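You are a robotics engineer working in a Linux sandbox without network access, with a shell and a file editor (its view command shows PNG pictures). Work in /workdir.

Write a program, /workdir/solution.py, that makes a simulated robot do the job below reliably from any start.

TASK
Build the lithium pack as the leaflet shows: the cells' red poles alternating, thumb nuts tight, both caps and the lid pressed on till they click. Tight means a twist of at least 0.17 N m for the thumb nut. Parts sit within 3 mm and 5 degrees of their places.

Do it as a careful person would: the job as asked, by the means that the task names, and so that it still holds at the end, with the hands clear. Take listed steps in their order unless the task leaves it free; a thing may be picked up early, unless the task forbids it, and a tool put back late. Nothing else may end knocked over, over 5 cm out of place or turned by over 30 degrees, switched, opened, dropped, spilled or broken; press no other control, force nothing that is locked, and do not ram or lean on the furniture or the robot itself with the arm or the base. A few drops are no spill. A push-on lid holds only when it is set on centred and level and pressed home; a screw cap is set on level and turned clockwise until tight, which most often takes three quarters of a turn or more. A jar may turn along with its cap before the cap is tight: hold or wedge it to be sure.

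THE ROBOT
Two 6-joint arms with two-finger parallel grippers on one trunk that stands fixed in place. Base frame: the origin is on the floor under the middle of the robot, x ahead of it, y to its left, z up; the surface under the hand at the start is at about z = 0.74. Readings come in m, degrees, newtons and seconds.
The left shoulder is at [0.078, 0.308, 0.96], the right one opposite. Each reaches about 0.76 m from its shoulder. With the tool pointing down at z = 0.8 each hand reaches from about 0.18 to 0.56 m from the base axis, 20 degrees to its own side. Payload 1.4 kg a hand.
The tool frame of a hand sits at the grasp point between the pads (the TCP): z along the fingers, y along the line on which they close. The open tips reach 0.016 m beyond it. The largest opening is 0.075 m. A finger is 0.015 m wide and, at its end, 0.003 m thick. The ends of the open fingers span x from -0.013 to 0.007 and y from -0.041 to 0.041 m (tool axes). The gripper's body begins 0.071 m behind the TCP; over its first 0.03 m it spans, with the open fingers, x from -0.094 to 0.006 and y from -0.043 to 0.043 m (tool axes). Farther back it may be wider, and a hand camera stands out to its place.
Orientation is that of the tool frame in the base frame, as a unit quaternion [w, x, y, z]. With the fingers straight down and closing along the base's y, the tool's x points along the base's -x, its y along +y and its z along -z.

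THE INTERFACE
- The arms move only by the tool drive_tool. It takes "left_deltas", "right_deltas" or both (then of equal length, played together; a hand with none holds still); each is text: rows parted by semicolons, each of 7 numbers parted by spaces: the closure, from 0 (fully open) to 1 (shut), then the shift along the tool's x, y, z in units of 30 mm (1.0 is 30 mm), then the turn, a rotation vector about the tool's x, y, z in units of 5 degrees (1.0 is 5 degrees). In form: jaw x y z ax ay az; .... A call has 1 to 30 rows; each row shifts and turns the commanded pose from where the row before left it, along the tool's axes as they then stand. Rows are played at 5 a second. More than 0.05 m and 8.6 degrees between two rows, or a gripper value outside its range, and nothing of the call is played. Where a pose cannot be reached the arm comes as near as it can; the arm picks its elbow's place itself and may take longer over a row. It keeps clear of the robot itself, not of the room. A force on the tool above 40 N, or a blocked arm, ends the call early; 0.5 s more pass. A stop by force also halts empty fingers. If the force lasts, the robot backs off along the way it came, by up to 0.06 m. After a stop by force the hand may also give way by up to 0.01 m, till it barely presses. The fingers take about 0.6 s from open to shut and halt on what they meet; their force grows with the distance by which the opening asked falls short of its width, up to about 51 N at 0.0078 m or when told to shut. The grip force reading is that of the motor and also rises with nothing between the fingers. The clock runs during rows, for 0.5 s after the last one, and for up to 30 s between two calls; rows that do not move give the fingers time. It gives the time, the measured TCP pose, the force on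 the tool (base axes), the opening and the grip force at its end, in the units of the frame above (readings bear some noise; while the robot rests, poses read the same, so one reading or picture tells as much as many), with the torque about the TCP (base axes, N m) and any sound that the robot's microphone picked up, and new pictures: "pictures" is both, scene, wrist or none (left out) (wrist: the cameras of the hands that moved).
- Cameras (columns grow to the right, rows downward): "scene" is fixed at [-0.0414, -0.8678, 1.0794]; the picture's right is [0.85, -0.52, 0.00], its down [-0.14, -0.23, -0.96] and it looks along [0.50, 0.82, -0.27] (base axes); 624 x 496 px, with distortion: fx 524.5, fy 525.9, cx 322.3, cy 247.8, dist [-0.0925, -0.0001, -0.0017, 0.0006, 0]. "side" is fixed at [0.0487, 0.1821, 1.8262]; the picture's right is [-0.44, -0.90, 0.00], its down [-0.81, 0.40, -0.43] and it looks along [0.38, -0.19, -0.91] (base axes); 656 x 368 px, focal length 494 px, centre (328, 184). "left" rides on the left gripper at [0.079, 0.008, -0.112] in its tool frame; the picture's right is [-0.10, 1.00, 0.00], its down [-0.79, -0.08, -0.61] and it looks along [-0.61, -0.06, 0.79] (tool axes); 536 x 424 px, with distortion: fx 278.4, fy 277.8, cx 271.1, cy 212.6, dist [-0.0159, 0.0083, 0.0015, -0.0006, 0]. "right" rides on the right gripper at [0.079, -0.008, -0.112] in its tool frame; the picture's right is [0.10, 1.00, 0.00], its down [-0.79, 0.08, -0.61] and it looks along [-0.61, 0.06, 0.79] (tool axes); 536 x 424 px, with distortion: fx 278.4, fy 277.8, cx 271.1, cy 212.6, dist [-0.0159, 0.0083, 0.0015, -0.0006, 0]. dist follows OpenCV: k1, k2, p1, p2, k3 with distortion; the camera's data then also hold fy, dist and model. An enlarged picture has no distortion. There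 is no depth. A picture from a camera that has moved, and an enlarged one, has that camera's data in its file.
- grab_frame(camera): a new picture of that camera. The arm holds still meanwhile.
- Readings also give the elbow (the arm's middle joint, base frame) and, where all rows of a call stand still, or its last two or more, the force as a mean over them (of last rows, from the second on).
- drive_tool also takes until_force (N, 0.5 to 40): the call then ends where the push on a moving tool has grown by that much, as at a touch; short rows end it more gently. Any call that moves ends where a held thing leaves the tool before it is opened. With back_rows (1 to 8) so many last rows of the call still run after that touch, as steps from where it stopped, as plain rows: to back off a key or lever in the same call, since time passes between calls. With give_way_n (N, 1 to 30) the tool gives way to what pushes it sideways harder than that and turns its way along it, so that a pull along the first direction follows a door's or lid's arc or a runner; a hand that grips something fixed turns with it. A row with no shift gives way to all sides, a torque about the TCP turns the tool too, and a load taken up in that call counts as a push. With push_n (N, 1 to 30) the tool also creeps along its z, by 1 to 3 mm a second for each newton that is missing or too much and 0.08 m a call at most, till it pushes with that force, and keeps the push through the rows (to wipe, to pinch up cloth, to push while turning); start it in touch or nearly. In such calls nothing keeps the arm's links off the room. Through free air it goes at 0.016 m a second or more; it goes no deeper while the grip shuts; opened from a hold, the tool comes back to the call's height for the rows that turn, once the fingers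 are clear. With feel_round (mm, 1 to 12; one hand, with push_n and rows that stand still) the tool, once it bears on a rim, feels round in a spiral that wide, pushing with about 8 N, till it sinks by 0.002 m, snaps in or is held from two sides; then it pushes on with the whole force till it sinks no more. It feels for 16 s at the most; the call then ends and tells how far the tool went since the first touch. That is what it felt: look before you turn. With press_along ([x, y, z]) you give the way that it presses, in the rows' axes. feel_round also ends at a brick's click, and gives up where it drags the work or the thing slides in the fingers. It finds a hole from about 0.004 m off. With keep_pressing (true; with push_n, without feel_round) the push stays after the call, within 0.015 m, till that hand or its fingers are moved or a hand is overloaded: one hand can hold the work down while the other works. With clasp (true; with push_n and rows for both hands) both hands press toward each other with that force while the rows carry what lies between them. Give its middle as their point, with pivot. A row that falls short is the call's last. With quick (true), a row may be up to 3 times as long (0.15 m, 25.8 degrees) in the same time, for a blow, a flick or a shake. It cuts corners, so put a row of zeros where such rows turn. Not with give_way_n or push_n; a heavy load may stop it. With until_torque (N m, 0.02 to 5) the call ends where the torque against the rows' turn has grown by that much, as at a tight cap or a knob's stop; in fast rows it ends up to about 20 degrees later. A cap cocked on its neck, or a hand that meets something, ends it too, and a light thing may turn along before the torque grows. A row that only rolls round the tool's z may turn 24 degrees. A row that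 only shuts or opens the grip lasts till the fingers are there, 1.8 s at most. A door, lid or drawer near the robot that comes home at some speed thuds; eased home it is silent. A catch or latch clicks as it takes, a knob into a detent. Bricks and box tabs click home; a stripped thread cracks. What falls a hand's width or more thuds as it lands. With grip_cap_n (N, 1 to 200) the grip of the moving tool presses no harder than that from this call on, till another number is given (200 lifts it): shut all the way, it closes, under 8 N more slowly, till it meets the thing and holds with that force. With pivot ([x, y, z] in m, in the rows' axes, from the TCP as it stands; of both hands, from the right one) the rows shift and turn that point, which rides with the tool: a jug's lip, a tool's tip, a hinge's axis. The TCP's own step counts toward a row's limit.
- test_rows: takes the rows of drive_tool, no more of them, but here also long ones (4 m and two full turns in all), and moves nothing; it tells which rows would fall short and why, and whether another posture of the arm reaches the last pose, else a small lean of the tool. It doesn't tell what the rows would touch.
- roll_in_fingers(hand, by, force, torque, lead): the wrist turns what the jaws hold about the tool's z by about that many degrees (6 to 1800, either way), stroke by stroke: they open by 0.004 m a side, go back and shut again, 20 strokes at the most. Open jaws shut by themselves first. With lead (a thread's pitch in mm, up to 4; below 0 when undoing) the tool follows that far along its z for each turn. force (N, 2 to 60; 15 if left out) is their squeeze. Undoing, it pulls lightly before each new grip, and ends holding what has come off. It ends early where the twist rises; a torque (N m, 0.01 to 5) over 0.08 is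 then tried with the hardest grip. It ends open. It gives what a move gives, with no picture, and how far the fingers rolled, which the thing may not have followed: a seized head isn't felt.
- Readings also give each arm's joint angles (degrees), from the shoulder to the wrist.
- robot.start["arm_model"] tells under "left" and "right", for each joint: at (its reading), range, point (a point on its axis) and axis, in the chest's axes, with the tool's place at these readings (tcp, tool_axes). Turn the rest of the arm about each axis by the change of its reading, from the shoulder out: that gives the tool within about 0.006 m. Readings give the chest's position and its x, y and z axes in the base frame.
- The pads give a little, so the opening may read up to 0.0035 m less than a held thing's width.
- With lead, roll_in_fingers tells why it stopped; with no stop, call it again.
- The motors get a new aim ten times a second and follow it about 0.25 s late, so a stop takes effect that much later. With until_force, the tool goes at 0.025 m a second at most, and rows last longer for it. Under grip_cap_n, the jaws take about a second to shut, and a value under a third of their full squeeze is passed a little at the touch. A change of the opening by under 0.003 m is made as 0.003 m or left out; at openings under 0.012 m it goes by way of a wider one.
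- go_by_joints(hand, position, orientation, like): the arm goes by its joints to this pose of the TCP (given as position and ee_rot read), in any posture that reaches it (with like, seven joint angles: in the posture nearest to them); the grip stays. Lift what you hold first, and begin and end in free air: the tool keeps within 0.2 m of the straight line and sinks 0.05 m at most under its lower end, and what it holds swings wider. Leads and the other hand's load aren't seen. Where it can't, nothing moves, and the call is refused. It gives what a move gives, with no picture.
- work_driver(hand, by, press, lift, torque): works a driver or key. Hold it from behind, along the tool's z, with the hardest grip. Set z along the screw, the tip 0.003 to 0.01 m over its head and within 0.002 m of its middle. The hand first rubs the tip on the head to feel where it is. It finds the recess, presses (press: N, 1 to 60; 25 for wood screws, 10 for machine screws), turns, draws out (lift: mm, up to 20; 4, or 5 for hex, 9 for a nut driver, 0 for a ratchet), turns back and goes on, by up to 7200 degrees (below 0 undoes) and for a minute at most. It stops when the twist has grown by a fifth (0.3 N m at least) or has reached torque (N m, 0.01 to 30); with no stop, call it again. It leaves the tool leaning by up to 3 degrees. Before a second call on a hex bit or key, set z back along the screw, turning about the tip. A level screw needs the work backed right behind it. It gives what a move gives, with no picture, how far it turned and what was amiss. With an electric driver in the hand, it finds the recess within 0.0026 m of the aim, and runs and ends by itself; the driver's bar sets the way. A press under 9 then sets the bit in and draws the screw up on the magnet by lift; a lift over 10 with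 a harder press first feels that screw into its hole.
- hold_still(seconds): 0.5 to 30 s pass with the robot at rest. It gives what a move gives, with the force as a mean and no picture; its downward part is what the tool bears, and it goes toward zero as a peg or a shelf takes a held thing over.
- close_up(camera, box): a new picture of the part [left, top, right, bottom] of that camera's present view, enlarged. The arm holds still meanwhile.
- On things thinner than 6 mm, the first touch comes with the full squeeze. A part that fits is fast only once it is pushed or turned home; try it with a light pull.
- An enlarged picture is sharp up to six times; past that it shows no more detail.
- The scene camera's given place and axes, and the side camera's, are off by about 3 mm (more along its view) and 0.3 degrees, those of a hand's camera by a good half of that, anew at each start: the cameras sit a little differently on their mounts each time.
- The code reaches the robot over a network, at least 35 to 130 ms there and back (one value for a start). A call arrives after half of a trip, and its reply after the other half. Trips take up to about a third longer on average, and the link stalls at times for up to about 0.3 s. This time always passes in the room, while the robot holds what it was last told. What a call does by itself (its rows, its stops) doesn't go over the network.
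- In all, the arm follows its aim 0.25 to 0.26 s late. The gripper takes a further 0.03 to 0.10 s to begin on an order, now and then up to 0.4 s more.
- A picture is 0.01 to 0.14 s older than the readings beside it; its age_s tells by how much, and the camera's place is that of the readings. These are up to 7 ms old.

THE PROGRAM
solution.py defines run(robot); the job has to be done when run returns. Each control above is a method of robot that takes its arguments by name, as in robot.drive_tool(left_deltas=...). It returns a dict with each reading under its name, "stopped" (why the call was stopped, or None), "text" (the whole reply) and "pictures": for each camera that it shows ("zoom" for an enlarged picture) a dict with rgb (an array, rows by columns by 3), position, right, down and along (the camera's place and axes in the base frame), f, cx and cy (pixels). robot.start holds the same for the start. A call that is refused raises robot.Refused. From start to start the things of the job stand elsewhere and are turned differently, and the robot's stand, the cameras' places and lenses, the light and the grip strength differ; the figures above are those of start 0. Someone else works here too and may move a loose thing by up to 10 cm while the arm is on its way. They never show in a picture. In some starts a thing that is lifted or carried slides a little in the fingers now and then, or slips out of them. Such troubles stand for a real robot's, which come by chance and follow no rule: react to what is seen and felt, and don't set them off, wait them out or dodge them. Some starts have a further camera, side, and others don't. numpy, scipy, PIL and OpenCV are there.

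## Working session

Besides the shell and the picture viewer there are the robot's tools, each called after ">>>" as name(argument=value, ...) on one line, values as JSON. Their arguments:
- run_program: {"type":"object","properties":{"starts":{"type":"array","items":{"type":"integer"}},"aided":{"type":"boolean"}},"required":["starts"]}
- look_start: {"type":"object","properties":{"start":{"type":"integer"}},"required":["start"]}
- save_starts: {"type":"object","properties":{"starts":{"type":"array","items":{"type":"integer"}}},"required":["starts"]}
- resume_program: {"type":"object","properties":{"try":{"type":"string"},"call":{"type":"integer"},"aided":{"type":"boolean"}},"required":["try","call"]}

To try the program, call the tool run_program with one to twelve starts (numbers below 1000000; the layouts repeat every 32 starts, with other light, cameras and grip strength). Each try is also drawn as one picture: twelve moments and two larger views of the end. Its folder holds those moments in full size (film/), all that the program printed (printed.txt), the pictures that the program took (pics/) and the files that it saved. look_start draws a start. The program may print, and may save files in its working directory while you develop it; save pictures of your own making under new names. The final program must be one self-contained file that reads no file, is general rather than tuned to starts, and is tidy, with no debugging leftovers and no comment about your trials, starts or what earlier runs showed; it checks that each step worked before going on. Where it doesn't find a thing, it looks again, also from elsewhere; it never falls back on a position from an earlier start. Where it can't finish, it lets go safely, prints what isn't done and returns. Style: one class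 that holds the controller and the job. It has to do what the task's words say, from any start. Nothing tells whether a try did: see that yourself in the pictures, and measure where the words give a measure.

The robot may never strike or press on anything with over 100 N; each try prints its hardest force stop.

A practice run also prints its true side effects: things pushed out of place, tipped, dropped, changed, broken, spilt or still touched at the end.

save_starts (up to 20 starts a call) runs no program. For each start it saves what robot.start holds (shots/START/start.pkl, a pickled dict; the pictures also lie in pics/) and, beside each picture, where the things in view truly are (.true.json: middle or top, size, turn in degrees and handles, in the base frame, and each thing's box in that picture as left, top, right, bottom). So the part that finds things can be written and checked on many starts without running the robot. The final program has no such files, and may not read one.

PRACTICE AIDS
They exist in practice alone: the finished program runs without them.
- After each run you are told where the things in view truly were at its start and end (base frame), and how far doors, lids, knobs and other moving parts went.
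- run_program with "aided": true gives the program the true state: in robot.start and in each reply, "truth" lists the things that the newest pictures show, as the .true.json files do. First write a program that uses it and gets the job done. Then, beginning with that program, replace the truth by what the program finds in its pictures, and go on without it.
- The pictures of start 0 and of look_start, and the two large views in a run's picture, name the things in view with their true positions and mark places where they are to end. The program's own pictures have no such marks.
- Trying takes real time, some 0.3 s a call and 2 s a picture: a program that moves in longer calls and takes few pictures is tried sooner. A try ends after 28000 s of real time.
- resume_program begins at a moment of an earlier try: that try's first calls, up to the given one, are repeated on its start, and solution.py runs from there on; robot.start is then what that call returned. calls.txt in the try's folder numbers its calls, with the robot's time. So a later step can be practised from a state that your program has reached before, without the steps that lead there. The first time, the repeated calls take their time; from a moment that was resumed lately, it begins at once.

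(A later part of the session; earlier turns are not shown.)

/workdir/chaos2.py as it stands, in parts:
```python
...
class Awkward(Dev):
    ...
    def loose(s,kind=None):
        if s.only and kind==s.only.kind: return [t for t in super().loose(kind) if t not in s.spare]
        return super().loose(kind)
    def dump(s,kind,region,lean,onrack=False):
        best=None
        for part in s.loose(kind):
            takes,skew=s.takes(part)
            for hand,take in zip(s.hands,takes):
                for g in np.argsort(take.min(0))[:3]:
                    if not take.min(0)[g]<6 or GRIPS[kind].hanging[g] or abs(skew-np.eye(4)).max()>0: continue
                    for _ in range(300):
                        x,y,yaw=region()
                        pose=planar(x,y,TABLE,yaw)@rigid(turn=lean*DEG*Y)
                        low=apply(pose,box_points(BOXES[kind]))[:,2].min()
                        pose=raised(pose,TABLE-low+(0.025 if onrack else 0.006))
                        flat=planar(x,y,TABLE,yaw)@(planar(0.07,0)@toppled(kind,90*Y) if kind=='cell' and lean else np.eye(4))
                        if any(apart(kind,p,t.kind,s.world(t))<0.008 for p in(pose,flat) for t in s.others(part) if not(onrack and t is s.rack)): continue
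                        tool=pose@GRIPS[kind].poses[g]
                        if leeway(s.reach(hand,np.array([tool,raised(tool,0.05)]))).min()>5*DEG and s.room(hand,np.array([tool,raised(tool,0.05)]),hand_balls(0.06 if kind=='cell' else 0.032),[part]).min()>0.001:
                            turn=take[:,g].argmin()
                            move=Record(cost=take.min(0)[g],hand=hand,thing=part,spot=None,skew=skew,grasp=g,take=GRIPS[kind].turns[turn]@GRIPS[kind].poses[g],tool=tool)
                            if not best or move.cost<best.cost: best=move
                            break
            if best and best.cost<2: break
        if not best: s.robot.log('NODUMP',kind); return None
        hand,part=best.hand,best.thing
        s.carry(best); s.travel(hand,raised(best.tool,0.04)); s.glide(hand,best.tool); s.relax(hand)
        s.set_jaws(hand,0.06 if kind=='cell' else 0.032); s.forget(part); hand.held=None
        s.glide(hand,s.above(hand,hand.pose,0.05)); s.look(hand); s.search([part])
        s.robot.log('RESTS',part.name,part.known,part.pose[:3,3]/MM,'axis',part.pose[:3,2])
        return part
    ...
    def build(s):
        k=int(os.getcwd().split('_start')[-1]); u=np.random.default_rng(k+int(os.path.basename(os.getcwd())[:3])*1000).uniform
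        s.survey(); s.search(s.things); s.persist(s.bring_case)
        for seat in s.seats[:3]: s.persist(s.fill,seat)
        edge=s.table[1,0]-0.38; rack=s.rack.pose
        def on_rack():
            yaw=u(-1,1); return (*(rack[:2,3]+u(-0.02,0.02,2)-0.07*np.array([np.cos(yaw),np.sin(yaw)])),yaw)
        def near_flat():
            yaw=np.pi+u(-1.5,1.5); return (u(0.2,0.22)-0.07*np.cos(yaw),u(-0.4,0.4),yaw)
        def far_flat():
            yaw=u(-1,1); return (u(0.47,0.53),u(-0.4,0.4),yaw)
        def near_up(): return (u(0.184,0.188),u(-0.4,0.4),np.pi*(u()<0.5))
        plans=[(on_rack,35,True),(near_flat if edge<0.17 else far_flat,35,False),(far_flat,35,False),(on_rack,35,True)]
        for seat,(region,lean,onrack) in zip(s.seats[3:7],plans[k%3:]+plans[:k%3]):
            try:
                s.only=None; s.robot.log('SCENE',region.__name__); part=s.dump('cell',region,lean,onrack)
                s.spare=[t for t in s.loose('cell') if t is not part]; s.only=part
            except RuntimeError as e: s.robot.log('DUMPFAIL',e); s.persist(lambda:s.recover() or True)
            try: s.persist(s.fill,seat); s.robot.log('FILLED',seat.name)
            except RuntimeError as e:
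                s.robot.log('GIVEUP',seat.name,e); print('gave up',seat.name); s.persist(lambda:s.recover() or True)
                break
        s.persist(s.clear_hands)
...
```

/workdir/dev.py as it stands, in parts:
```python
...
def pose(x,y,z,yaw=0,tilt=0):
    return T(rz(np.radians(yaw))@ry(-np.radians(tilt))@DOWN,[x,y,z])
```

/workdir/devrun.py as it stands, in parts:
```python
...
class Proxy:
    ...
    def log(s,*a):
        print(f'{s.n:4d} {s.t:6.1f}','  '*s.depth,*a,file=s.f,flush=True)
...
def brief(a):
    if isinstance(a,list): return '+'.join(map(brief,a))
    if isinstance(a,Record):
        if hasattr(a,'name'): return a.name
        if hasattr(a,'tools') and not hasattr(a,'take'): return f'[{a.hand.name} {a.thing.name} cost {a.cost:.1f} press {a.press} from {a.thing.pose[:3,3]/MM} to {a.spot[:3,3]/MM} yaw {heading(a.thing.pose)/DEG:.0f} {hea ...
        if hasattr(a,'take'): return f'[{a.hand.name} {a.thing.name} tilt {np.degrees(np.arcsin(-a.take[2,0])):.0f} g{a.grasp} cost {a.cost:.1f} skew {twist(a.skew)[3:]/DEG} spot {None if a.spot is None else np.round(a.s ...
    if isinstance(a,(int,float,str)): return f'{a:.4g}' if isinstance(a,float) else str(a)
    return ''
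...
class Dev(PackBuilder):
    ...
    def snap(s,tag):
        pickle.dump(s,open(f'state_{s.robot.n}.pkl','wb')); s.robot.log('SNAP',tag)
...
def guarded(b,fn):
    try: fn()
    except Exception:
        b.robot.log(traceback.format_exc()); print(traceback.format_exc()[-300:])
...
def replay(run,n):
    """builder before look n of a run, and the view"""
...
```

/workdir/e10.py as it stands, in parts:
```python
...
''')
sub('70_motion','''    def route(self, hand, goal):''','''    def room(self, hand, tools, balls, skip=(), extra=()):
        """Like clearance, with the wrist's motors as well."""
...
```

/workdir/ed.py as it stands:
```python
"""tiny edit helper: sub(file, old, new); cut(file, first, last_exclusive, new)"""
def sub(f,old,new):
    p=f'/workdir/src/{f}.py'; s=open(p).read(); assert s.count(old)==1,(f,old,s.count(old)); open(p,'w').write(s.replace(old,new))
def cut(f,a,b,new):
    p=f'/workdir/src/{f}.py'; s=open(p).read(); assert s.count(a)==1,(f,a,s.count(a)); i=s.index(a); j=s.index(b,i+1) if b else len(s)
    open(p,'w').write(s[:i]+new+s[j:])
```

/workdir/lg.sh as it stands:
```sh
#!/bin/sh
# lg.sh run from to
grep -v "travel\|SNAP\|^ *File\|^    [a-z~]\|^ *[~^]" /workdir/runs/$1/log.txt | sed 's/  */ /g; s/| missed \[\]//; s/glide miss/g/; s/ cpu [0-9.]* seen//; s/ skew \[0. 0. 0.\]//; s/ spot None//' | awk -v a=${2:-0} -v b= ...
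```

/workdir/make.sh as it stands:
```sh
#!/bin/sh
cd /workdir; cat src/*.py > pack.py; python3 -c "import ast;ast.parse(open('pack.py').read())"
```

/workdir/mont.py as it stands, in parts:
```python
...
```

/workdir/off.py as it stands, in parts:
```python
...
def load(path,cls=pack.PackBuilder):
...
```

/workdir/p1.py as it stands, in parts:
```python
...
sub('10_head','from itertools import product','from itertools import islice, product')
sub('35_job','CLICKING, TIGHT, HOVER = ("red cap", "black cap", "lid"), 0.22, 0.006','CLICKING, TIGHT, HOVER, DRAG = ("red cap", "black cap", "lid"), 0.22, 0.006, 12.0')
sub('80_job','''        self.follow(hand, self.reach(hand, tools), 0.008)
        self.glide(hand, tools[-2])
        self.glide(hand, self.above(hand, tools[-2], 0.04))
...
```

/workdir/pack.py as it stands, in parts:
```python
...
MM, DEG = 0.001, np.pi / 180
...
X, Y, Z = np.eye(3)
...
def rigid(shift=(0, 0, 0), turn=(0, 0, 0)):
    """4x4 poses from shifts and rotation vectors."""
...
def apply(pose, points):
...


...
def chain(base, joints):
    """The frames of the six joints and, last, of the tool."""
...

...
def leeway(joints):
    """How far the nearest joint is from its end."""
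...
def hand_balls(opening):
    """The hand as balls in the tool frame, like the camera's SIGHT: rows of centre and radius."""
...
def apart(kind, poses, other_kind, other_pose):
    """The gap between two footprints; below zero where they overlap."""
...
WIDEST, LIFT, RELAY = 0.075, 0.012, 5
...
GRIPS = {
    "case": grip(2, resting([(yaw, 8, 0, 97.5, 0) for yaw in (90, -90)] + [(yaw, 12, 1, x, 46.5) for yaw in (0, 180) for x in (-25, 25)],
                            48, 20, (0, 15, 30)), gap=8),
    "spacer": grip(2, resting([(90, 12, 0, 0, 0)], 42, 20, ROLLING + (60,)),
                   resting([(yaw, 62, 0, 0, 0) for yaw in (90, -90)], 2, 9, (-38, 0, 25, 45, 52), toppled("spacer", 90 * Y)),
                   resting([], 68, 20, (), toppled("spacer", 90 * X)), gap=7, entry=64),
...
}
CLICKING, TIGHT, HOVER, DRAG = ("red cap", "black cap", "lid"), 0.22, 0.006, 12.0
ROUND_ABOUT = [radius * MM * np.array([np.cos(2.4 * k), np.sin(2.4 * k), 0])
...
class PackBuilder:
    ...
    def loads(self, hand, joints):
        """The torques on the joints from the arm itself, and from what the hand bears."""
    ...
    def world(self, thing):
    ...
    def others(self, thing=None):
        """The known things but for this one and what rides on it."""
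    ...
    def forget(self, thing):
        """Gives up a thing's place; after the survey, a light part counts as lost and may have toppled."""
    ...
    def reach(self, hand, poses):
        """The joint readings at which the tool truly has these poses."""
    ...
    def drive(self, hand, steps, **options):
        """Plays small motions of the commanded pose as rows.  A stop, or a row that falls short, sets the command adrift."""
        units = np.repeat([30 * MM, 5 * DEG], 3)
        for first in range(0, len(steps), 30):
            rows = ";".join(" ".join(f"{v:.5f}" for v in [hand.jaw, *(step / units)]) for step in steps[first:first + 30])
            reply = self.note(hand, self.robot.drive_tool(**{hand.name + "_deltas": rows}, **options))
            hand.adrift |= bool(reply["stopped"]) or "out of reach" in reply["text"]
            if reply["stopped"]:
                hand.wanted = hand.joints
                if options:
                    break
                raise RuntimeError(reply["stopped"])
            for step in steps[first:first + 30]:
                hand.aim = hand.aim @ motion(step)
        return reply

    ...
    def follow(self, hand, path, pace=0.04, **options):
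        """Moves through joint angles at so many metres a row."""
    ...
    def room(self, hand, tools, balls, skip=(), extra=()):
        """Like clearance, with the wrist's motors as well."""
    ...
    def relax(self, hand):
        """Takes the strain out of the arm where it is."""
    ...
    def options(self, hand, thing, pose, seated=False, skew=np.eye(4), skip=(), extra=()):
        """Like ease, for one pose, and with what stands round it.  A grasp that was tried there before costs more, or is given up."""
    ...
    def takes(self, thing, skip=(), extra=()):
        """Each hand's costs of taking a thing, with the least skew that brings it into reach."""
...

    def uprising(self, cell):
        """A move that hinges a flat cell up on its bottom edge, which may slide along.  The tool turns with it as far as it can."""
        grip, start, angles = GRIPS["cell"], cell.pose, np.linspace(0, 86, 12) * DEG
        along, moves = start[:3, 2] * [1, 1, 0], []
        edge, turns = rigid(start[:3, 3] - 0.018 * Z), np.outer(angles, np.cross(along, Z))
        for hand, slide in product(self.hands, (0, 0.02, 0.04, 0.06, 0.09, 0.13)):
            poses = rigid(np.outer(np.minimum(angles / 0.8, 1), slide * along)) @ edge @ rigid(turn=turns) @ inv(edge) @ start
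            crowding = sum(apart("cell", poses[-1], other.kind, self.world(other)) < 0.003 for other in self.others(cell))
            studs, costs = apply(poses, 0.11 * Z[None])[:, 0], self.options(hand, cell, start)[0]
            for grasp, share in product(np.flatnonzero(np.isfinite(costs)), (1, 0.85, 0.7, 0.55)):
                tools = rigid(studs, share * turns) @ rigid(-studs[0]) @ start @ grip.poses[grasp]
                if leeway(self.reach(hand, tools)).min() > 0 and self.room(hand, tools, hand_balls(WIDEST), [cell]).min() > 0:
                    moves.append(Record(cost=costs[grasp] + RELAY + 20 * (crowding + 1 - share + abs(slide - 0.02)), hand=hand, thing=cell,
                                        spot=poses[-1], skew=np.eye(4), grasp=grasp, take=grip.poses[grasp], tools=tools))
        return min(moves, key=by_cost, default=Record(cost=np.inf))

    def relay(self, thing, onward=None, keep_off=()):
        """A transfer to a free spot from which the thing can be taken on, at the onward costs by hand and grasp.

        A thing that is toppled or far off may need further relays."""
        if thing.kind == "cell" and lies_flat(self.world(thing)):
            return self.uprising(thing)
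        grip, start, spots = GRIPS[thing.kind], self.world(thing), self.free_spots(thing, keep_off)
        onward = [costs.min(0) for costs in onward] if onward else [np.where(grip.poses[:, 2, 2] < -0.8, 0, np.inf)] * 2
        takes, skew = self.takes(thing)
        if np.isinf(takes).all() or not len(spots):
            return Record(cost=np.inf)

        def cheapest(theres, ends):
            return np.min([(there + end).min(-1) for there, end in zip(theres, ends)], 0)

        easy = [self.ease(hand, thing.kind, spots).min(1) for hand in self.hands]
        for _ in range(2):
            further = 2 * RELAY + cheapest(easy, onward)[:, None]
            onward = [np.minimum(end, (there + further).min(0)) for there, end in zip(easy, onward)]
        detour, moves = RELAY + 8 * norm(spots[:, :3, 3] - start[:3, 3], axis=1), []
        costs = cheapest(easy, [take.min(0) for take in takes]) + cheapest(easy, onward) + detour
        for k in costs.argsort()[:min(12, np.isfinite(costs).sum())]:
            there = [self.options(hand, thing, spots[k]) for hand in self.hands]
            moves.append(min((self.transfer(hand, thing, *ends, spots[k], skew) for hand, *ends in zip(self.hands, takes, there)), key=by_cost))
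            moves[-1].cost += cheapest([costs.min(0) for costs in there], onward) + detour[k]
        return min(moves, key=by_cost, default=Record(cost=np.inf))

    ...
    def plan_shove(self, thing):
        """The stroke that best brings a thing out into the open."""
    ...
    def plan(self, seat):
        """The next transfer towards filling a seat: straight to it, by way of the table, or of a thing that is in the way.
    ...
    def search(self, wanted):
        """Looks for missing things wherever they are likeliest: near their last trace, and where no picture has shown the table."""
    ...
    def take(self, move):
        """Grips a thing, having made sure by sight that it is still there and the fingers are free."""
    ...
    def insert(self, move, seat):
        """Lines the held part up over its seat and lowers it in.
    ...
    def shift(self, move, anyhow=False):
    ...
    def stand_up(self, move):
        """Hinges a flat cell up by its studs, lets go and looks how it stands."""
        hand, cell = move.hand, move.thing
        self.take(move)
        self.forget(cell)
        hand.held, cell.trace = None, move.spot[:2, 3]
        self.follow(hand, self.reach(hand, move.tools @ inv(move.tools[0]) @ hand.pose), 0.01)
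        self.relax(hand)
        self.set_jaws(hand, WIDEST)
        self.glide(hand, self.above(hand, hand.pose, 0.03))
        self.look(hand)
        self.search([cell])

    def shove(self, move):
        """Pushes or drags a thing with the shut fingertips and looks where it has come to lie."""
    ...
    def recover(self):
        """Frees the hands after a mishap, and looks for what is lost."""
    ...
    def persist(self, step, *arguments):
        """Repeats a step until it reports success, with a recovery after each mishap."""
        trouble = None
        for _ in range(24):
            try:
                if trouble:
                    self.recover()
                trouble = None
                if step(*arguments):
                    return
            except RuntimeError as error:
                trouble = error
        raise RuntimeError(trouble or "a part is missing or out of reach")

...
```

View /workdir/tmp/a.png

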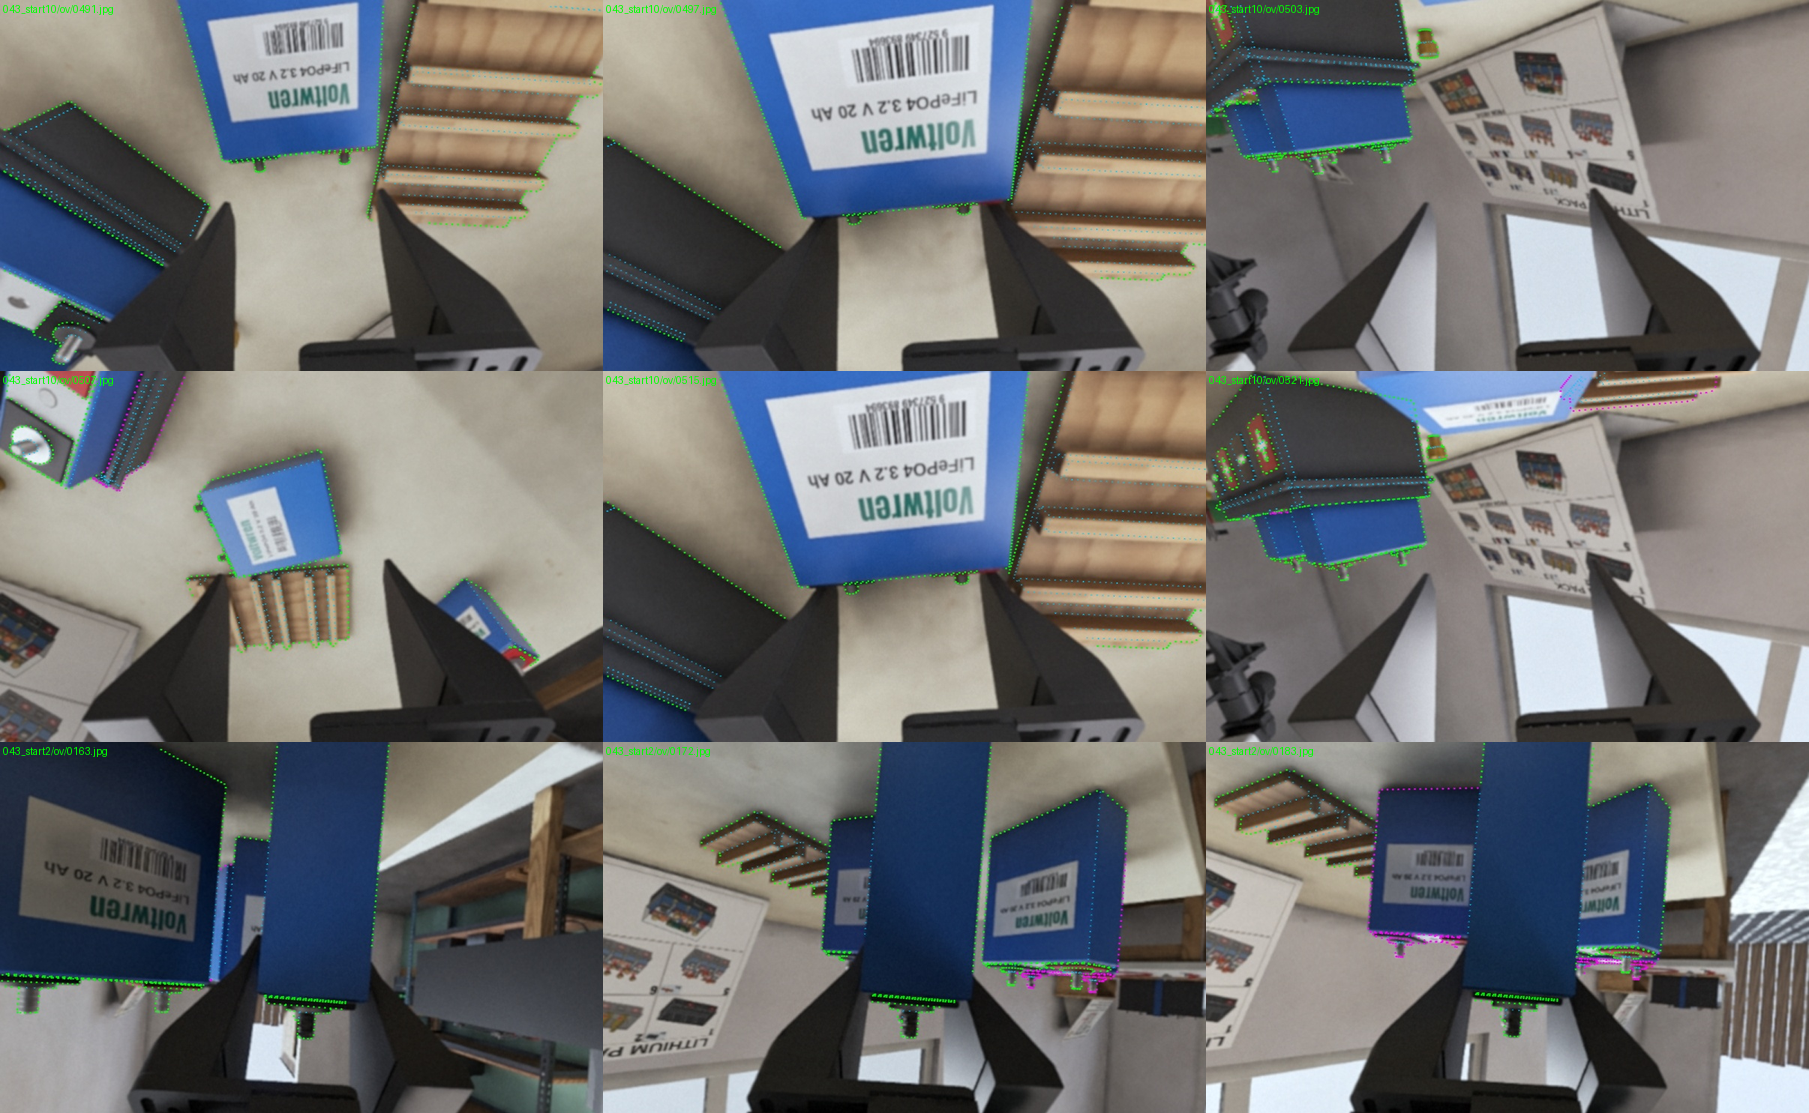

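```bash
cd /workdir && grep -c "arm was blocked" runs/03[5-9]*/log.txt runs/04*/log.txt | grep -v ":0"; cat > t114.py <<'E'
from off import *; from devrun import *
import re
# all stand-ups: outcome
for run in sorted(glob.glob('runs/04[123]_start*')+glob.glob('runs/039_start*')):
    L=open(run+'/log.txt').read().split('\n')
    for i,l in enumerate(L):
        if ' stand_up [' in l:
            n=int(l.split()[0]); g=re.search(r'g(\d+) cost (\S+)',l); j=i+1; jaw=None; tr=None
            while j<len(L) and 'SNAP' not in L[j]:
                m=re.search(r'jaws 0.0 -> (\S+)',L[j])
                if m and not jaw: jaw=m.group(1)
                if 'TROUBLE' in L[j] and not tr: tr=L[j].split('TROUBLE')[1][:50]
                j+=1
            if jaw is None or j==len(L): continue
            b0=pickle.load(open(f'{run}/state_{n}.pkl','rb')) if os.path.exists(f'{run}/state_{n}.pkl') else None
            b=pickle.load(open(f'{run}/state_{int(L[j].split()[0])}.pkl','rb')); name=re.search(r'cell \d',l).group(0)
            t=[t for t in b.things if t.name==name][0]
            s=''
            if b0:
                t0=[t for t in b0.things if t.name==name][0]; spot=eval(l.split('spot ')[1][:-1]); ax=t0.pose[:2,2]
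                s='slide %.0f'%(((np.array(spot)-t0.pose[:2,3])@ax)/MM+18*0)+' h %.0f'%(t0.pose[2,3]/MM-758)
            k=int(g.group(1))
            print(run[5:],n,'g',k,'cost',g.group(2),'jaw',jaw,s,'UP' if t.known and t.pose[2,2]>0.9 else 'flat' if t.known else '?',tr or '')
E
python3 t114.py
```

```text
runs/037_start29/log.txt:2
runs/041_start157/log.txt:2
runs/043_start2/log.txt:15
042_start161 193 g 77 cost 5.4 jaw 55.0 slide 2 h 0 UP 
042_start171 226 g 77 cost 11.8 jaw 0.0 slide 22 h -0 flat  the fingers missed the cell
042_start171 242 g 77 cost 13.8 jaw 0.0 slide 22 h -0 flat  the fingers missed the cell
042_start171 260 g 76 cost 16.2 jaw 0.0 slide 112 h -0 flat  the fingers missed the cell
042_start171 277 g 77 cost 17.8 jaw 0.0 slide 22 h -0 flat  the fingers missed the cell
042_start171 371 g 85 cost 10.7 jaw 54.8 slide 112 h 2 UP 
043_start1 211 g 86 cost 8.6 jaw 54.8 slide 112 h 0 UP 
043_start1 307 g 84 cost 26.4 jaw 54.8 slide 72 h 20 UP 
043_start1 398 g 85 cost 5.0 jaw 54.8 slide 1 h -1 UP 
043_start10 169 g 86 cost 6.4 jaw 54.9 slide 2 h 0 UP 
043_start10 275 g 85 cost 27.3 jaw 54.9 slide -18 h 20 flat 
043_start10 487 g 94 cost 8.5 jaw 54.9 slide 22 h 0 flat 
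043_start10 507 g 94 cost 10.8 jaw 54.9 slide 2 h 3 flat 
043_start10 547 g 95 cost 9.6 jaw 54.9 slide 72 h -0 flat 
043_start10 583 g 94 cost 12.2 jaw 54.9 slide 43 h 0 flat 
043_start10 604 g 94 cost 11.4 jaw 54.9 slide 22 h -0 flat 
043_start10 641 g 94 cost 10.8 jaw 54.9 slide 42 h -0 flat 
043_start10 675 g 95 cost 8.8 jaw 54.9 slide 72 h 0 UP 
043_start11 182 g 86 cost 14.6 jaw 54.8 slide 112 h 0 flat 
043_start11 214 g 85 cost 9.6 jaw 54.8 slide 112 h 0 UP 
043_start11 315 g 84 cost 25.0 jaw 54.8 slide 2 h 20 flat 
043_start11 351 g 97 cost 12.0 jaw 54.8 slide 2 h -0 UP 
043_start11 428 g 85 cost 25.5 jaw 54.8 slide 2 h 21 flat 
043_start11 487 g 95 cost 8.5 jaw 54.8 slide 22 h -0 UP 
043_start11 575 g 87 cost 7.6 jaw 54.8 slide 2 h 0 UP 
043_start2 273 g 84 cost 11.1 jaw 54.9 slide 2 h 7 UP 
043_start25 292 g 84 cost 8.0 jaw 54.9 slide 2 h 0 flat 
043_start25 311 g 84 cost 8.0 jaw 54.9 slide 2 h 0 flat 
043_start25 330 g 85 cost 6.2 jaw 54.9 slide 2 h -0 UP 
043_start25 411 g 85 cost 8.5 jaw 54.9 slide 22 h 6 UP 
043_start4 185 g 86 cost 13.8 jaw 54.9 slide 72 h 0 UP 
043_start4 310 g 84 cost 30.1 jaw 54.9 slide 112 h 19 UP 
043_start4 408 g 85 cost 8.7 jaw 54.9 slide 112 h -0 flat  stopped in row 6 (left hand): the held thing left
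043_start4 423 g 86 cost 7.8 jaw 0.0 slide 72 h -0 flat  the fingers missed the cell
043_start4 439 g 84 cost 12.4 jaw 54.9 slide 72 h 0 UP 
```

```bash
cd /workdir && for r in 041_start157 037_start29; do n=$(grep -m1 "arm was blocked" runs/$r/log.txt | awk '{print $1}'); ./lg.sh $r $((n-6)) $((n+3)) 200; echo; done; ./lg.sh 043_start2 164 166 300 >/dev/null; python3 - <<'E'
import sys; sys.path.insert(0,'/workdir')
from off import *; from devrun import *
for run,n in (('043_start2',172),('043_start2',178),('043_start2',183),('043_start2',188),('043_start2',193),('043_start2',200)):
    b,v=replay(run,n); h=b.hands[1]; F=chain(h.base,h.joints)
    print(n,h.joints/DEG,'wanted',h.wanted/DEG,'tq',sum(b.loads(h,h.joints)))
E
python3 mont.py tmp/a.png 2 1.0 runs/043_start2/film/07_252s.png runs/043_start2/film/08_312s.png
```

```text
 394 590.2 g [ 1. -1.9 0. ] [-0. 0.1 0.2] F [0.4 0. 0.4] z 151.3
 395 591.0 g [ 0.9 -1.2 -0.3] [0.1 0.1 0.2] F [-1.9 -1.7 0.9] z 151.0
 396 591.0 look right cell5  
 397 592.5 g [-0. -0.9 -0.5] [ 0.2 -0. 0. ] F [-0.8 -0.2 1.6] z 117.8
 397 592.5 line_up right cell 5 0.0012
 398 592.5 look right cell5  
 399 594.1 jaws 0.0 -> 55.0 49.5
 399 594.1 lift right 0.039
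 400 597.6 ! drive_tool {} stopped in row 12 (right hand): the arm was blocked []
 400 597.6 TROUBLE stopped in row 12 (right hand): the arm was blocked; the commanded pose is now the measured one
 400 597.6 recover
 400 597.6 empty right
 401 598.6 set_down [right cell 5 tilt 60 g71 cost 15.9 spot [0.582, -0.19]] True
 401 598.6 anchor right

 384 550.1 g [0.7 0.8 1.2] [-0. -0.1 -0. ] F [ 9.6 3.3 -0.1] z 152.1
 385 550.1 look right cell5  
 386 551.7 g [1.4 1. 8.4] [-0.2 -0.7 0.1] F [-1.3 -1.1 2.4] z 126.4
 386 551.7 line_up right cell 5 0.0012
 387 552.5 g [-0.2 0.7 -0.2] [-0.1 0.2 0. ] F [-3.5 -0.8 -0.2] z 117.8
 388 552.5 look right cell5  
 389 554.2 jaws 0.0 -> 54.9 50.0
 389 554.2 lift right 0.039
 390 557.7 ! drive_tool {} stopped in row 12 (right hand): the arm was blocked []
 390 557.7 TROUBLE stopped in row 12 (right hand): the arm was blocked; the commanded pose is now the measured one
 390 557.7 recover
 390 557.7 empty right
 391 558.7 set_down [right cell 5 tilt 60 g71 cost 15.7 spot [0.565, -0.198]] True
 391 558.7 anchor right

172 [ 72.3  49.5 -17.8 -86.4 -23.7 -18.9] wanted [ 72.4  49.4 -17.6 -87.3 -23.8 -18.9] tq [ 0.  14.   7.8  2.3  0.3  0. ]
178 [ 71.2  46.9 -12.5 -93.4  -7.1  -3.9] wanted [ 71.2  47.1 -12.6 -93.5  -7.   -4.1] tq [ 0.  13.8  7.9  2.5  0.1 -0. ]
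183 [ 72.2  49.4 -19.3 -87.2 -16.1 -11.7] wanted [ 72.3  50.1 -18.9 -88.1 -16.1 -11.6] tq [ 0.  14.1  8.   2.5  0.2  0. ]
188 [ 69.7  46.4 -12.  -92.5  -5.9  -3.4] wanted [ 69.5  46.2 -11.3 -93.6  -5.8  -3.2] tq [ 0.  13.8  7.9  2.5  0.1 -0. ]
193 [ 41.7  51.5 -23.3 -81.   28.5  27.7] wanted [ 41.7  52.  -22.3 -82.3  29.2  27.5] tq [ 0.  14.2  7.9  2.3 -0.4 -0. ]
200 [ 42.   56.  -34.8 -68.7  29.2  31.9] wanted [ 41.9  56.8 -35.1 -68.7  29.5  31.9] tq [ 0.  14.5  7.8  2.1 -0.4 -0. ]
```

View /workdir/tmp/a.png

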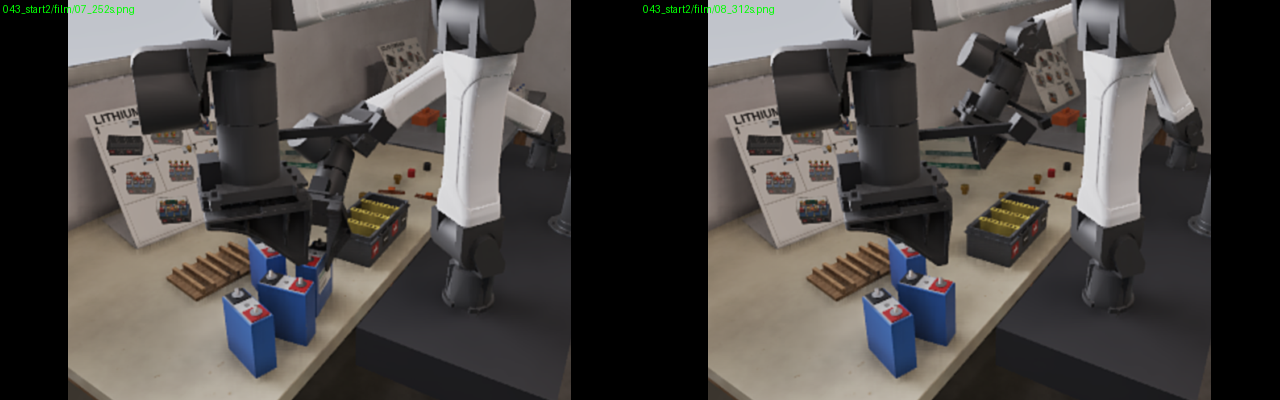

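```bash
cd /workdir && ./lg.sh 043_start10 285 362 200 | grep -v " g \[\|jaws\|line_up" | cut -c1-170 | head -70; ls runs/043_start10/ov | awk -F. '$1>=285 && $1<=455' | tr '\n' ' '
```

```text
 285 391.7 forget cell 2
 286 396.8 bear left 0
 290 399.9 look left cell4 | missed ['cell 2'] 
 290 399.9 search cell 2
 290 399.9 look_at 
 293 404.8 look left nut13 spacer9 cell5 cell3 case0 | missed ['rack 1', 'cell 2'] 
 293 404.8 look_at 
 297 409.6 forget cell 2
 297 409.6 look left blackcap20 nut16 nut15 nut14 nut13 bar12 bar10 spacer9 cell5 cell3 case0 cell2 | missed ['rack 1'] 
 297 409.6 fill cell at (-25, 0)
 297 409.6 bring_case
 297 409.6 dislodge cell at (-25, 0)
 297 409.6 forget cell 2
 297 409.6 search cell 2+cell 3+cell 4+cell 5
 297 409.6 look_at 
 302 423.4 look left | missed ['rack 1', 'cell 2'] 
 302 423.4 look_at 
 305 427.1 look left nut16 cell4 | missed ['rack 1', 'cell 2'] 
 305 427.1 look_at 
 308 430.1 look left cell4 | missed ['rack 1', 'cell 2'] 
 308 430.1 look_at 
 311 433.0 look left nut16 cell5 cell4 | missed ['rack 1', 'cell 2'] 
 311 433.0 look_at 
 314 436.9 look left redcap19 nut16 spacer9 spacer8 cell5 cell3 case0 | missed ['rack 1', 'cell 2'] 
 314 436.9 look_at 
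 319 443.5 look left cell4 | missed ['rack 1', 'cell 2'] 
 319 443.5 look_at 
 323 451.0 forget cell 2
 323 451.0 look left nut16 case0 cell2 | missed ['rack 1'] 
 323 451.0 shove [left cell 2 cost 16.9 press 12.0 from [404.8 149.6 774.8] to [370.2 191.2 774.8] yaw 105 148]
 326 462.5 look left nut16 spacer9 cell5 case0 | missed ['rack 1', 'cell 2'] 
 327 462.5 forget cell 2
 327 462.5 look left nut16 spacer9 cell5 case0 | missed ['rack 1', 'cell 2'] 
 327 462.5 forget cell 2
 327 462.5 TROUBLE the cell is not where it should be
 327 462.5 recover
 328 466.3 search cell 2
 328 466.3 look_at 
 328 466.3 anchor left
 332 470.4 look left nut16 nut15 nut14 nut13 bar10 spacer9 cell5 cell3 case0 | missed ['rack 1', 'cell 2'] 
 332 470.4 look_at 
 335 477.3 look left nut16 cell4 | missed ['rack 1', 'cell 2'] 
 335 477.3 look_at 
 338 480.5 look left cell4 | missed ['rack 1', 'cell 2'] 
 338 480.5 look_at 
 342 486.9 forget cell 2
 342 486.9 look left nut16 nut15 nut13 spacer9 cell5 case0 cell2 | missed ['rack 1', 'cell 2'] 
 342 486.9 look_at 
 345 494.9 look left cell4 | missed ['rack 1', 'cell 2'] 
 345 494.9 look_at 
 348 502.1 look left nut16 nut15 nut14 spacer9 cell5 cell3 case0 | missed ['rack 1', 'cell 2'] 
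 348 502.1 look_at 
 352 506.4 forget cell 2
 352 506.4 look left nut16 cell5 case0 cell2 | missed ['rack 1'] 
 352 506.4 fill cell at (-25, 0)
 352 506.4 bring_case
 352 506.4 dislodge cell at (-25, 0)
 352 506.4 forget cell 2
 352 506.4 search cell 2+cell 3+cell 4+cell 5
 352 506.4 look_at 
 356 515.5 forget cell 2
 356 515.5 look left nut16 nut15 nut13 spacer9 cell5 case0 cell2 | missed ['rack 1'] 
 356 515.5 shove [left cell 2 cost 15.3 press 0.0 from [409.2 155.2 780.6] to [342.6 167.8 780.6] yaw -82 -35]
 359 526.7 look left nut16 | missed ['rack 1', 'cell 2'] 
 360 526.7 forget cell 2
 360 526.7 look left nut16 | missed ['rack 1', 'cell 2'] 
 360 526.7 forget cell 2
 360 526.7 TROUBLE the cell is not where it should be
 360 526.7 recover
 361 529.4 search cell 2
0290.jpg 0293.jpg 0297.jpg 0302.jpg 0305.jpg 0308.jpg 0311.jpg 0314.jpg 0319.jpg 0323.jpg 0326.jpg 0327.jpg 0332.jpg 0335.jpg 0338.jpg 0342.jpg 0345.jpg 0348.jpg 0352.jpg 0356.jpg 0359.jpg 0360.jpg 0366.jpg 0370.jpg 0373.jpg 0377.jpg 0380.jpg 0381.jpg 0385.jpg 0389.jpg 0392.jpg 0395.jpg 0398.jpg 0402.jpg 0406.jpg 0409.jpg 0410.jpg 0414.jpg 0418.jpg 0421.jpg 0424.jpg 0427.jpg 0430.jpg 0433.jpg 0436.jpg 0439.jpg 0443.jpg 0446.jpg 0447.jpg 0452.jpg 
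```

```bash
cd /workdir && python3 mont.py tmp/a.png 3 0.7 runs/043_start10/ov/{0275,0297,0305,0323,0326,0356,0359,0446,0452}.jpg
```

```text
(no output)
```

View /workdir/tmp/a.png

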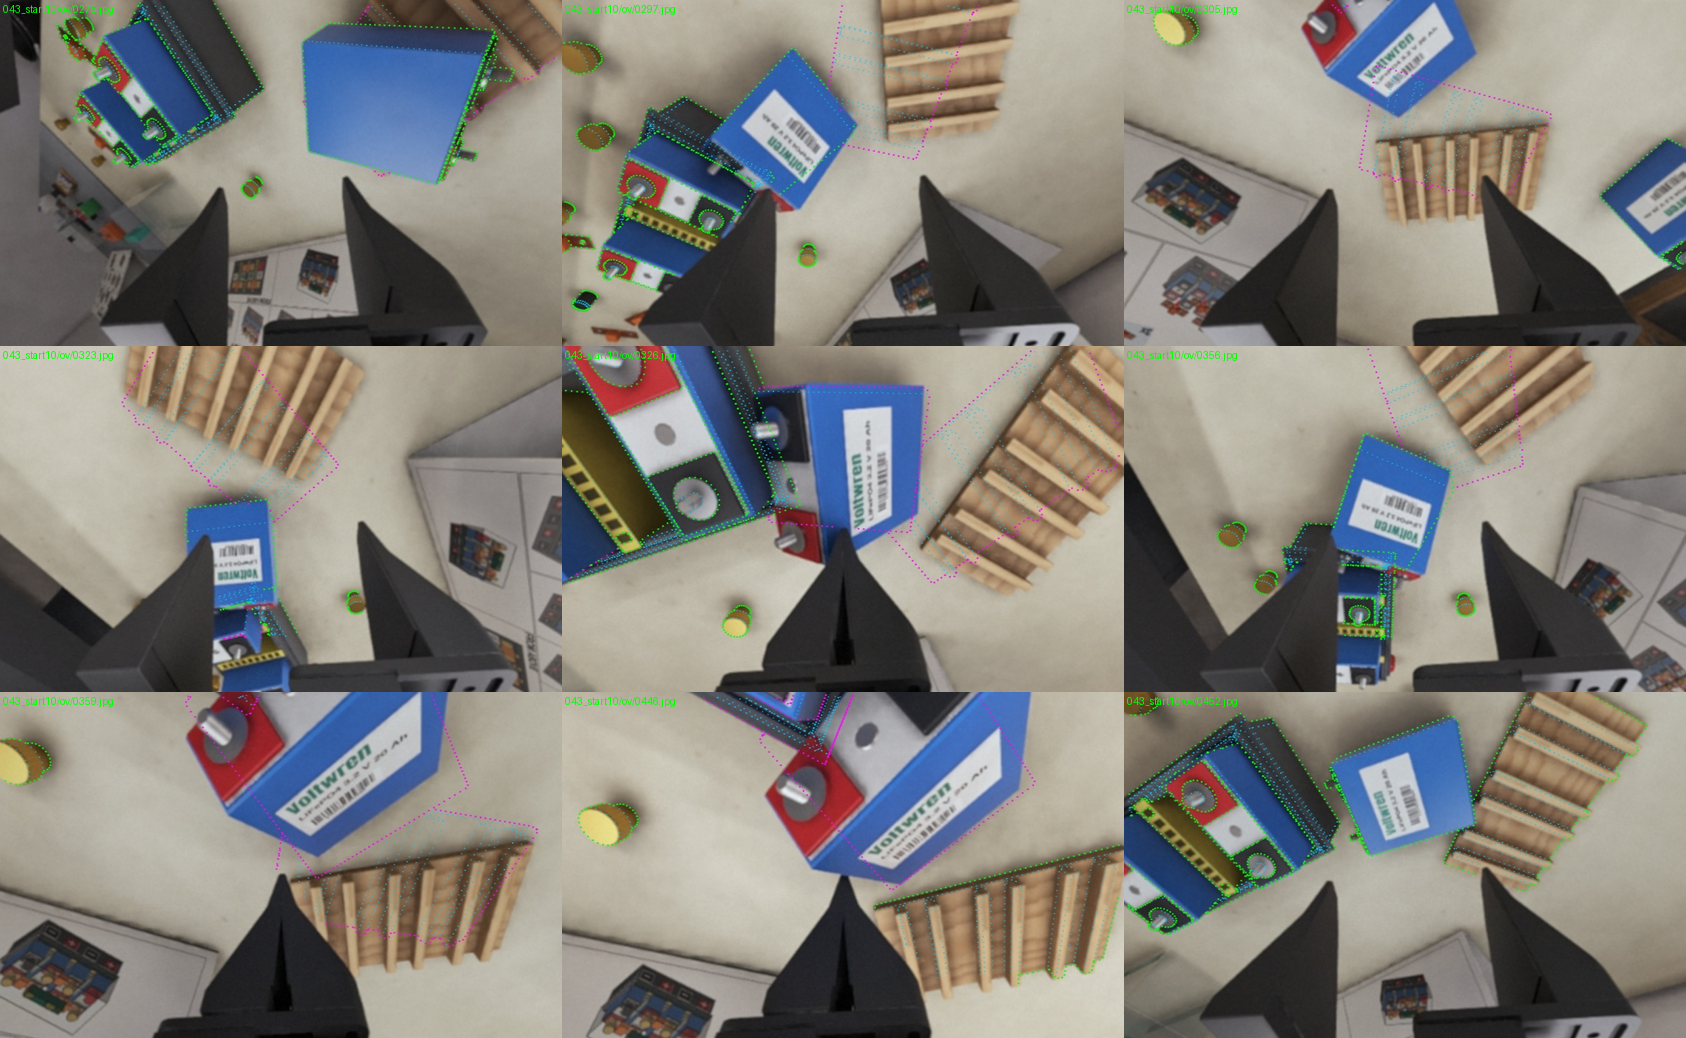

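```bash
cd /workdir && cat > p2.py <<'E'
from ed import *
cut('75_plan','    def uprising','    def relay','''    def uprising(self, cell):
        """A move that hinges a flat cell up on its bottom edge, which may slide along.

        The tool turns with it as far as it can; if not all the way, the studs have to turn in a light grip."""
        grip, start, angles = GRIPS["cell"], cell.pose, np.linspace(0, 86, 12) * DEG
        along, moves = start[:3, 2] * [1, 1, 0], []
        edge, turns = rigid(start[:3, 3] - 0.018 * Z), np.outer(angles, np.cross(along, Z))
        for hand, slide in product(self.hands, (0, 0.02, 0.04, 0.06, 0.09, 0.13)):
            poses = rigid(np.outer(np.minimum(angles / 0.8, 1), slide * along)) @ edge @ rigid(turn=turns) @ inv(edge) @ start
            if any(apart("cell", poses[-1], other.kind, self.world(other)) < 0.003 for other in self.others(cell)):
                continue
            studs, costs = apply(poses, 0.11 * Z[None])[:, 0], self.options(hand, cell, start)[0]
            for grasp, share in product(np.flatnonzero(np.isfinite(costs)), (1, 0.85, 0.7, 0.55)):
                tools = rigid(studs, share * turns) @ rigid(-studs[0]) @ start @ grip.poses[grasp]
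                if leeway(self.reach(hand, tools)).min() > 0 and self.room(hand, tools, hand_balls(WIDEST), [cell]).min() > 0:
                    moves.append(Record(cost=costs[grasp] + RELAY + 20 * (1 - share + abs(slide - 0.02)), hand=hand, thing=cell, spot=poses[-1],
                                        skew=np.eye(4), grasp=grasp, take=grip.poses[grasp], tools=tools, squeeze=FIRM if share == 1 else LIGHT))
        return min(moves, key=by_cost, default=Record(cost=np.inf))

''')
sub('35_job','CLICKING, TIGHT, HOVER, DRAG = ("red cap", "black cap", "lid"), 0.22, 0.006, 12.0','''CLICKING, TIGHT, HOVER = ("red cap", "black cap", "lid"), 0.22, 0.006
# Newtons: the squeeze of the fingers, and their push on a thing that they drag.
FIRM, LIGHT, DRAG = 200, 12, 12''')
sub('80_job','''        self.follow(hand, self.reach(hand, move.tools @ inv(move.tools[0]) @ hand.pose), 0.01)
        self.relax(hand)
''','''        try:
            self.follow(hand, self.reach(hand, move.tools @ inv(move.tools[0]) @ hand.pose), 0.01, grip_cap_n=move.squeeze)
        finally:
            self.drive(hand, np.zeros((1, 6)), grip_cap_n=FIRM)
        self.relax(hand)
''')
sub('70_motion','''                if options:
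''','''                if "until_torque" in options:
''')
sub('80_job','for _ in range(24):','for _ in range(40):')
E
python3 p2.py && ./make.sh && python3 - <<'E'
s=open('/workdir/chaos2.py').read()
i=s.index('        plans=[')
s=s[:i]+'''        def nut_near(): return (u(0.18,0.19),u(-0.4,0.4),u(-3,3))
        def nut_behind():
            c=s.case.pose; side=np.sign(c[0,1]); p=apply(c,np.array([[u(-0.06,0.06),side*0.075,0]]))[0]; return (p[0],p[1],u(-3,3))
        def far_away(): return (u(0.34,0.42),u(-0.4,0.4),u(-0.6,0.6))
        near=edge<0.17
        plans=[('cell',on_rack,35,True),('cell',near_up,0,False) if near else ('cell',far_away,35,False),('nut',nut_near if near else nut_behind,50,False),('cell',far_away,35,False),('cell',on_rack,35,True)]
        def rescue(part):
            if not part.known: return s.search([part])
            if part.pose[2,2]>0.9 and np.min(s.takes(part)[0])<4.9: return True
            move=s.relay(part)
            if np.isfinite(move.cost): return s.shift(move)
            s.forget(part); s.search([part])
            if part.known and np.isinf(s.relay(part).cost):
                move=s.plan_shove(part)
                if np.isinf(move.cost): raise KeyError('no shove')
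                s.shove(move)
        for kind,region,lean,onrack in plans:
            if s.robot.n>400: break
            try:
                s.robot.log('SCENE',region.__name__); part=s.dump(kind,region,lean,onrack)
                if part: s.persist(lambda:s.snap('rescue') or rescue(part)); s.robot.log('FILLED',part.name,'rack',s.rack.pose[:2,3]/MM,rack[:2,3]/MM)
            except (RuntimeError,KeyError) as e:
                s.robot.log('GIVEUP',e); print('gave up',region.__name__); s.persist(lambda:s.recover() or True)
        s.persist(s.clear_hands)
def run(robot):
    b=Awkward(Proxy(robot)); guarded(b,b.build)
'''
s=s.replace("if not take.min(0)[g]<6 or","if not take.min(0)[g]<4.5 or").replace("rack=s.rack.pose","rack=s.rack.pose.copy()")
open('/workdir/chaos2.py','w').write(s)
s=open('/workdir/devrun.py').read()
s=s.replace("""g{a.grasp} cost {a.cost:.1f} skew""","""g{a.grasp} cost {a.cost:.1f} {getattr(a,"squeeze","")} skew""")
open('/workdir/devrun.py','w').write(s)
E
cat > t115.py <<'E'
from off import *; from devrun import *
for run,n,k in (('171',493,6),('170',798,None),('162',452,None)):
    b=pickle.load(open(f'runs/042_start{run}/state_{n}.pkl','rb')); seat=[s for s in b.seats if not s.done][0]
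    m=b.plan(seat); print(run,seat.name,m and brief(m))
    if not m:
        for p in b.loose(seat.kind):
            for _ in range(3):
                t0=time.time(); m=b.plan_shove(p); print('  ',np.isfinite(m.cost) and brief(m),time.time()-t0)
E
python3 t115.py
```

```text
171 cell at (75, 0) [left cell 5 tilt 0 g76 cost 28.8  skew [0. 0. 0.] spot [0.23, 0.131]]
170 nut at (75, 25) None
   [left nut 15 cost 15.9 press 0 from [189.4 113.3 750.8] to [198.8 190.5 750.8] yaw 123 -127] 16.854630947113037
   [left nut 15 cost 15.5 press 0 from [189.4 113.3 750.8] to [203.  180.4 750.8] yaw 123 -133] 16.542713403701782
   [left nut 15 cost 15.8 press 0 from [189.4 113.3 750.8] to [201.8 198.8 750.8] yaw 123 -127] 16.32744574546814
162 cell at (75, 0) None
   [left cell 2 cost 1.5 press 0 from [460.1 318.  777.1] to [346.4 284.6 777.1] yaw 176 -160] 1.9027013778686523
   [left cell 2 cost 1.0 press 0 from [460.1 318.  777.1] to [336.1 348.3 777.1] yaw 176 178] 2.050920248031616
   [left cell 2 cost 0.2 press 0 from [460.1 318.  777.1] to [332.5 339.1 777.1] yaw 176 174] 2.0119261741638184
```

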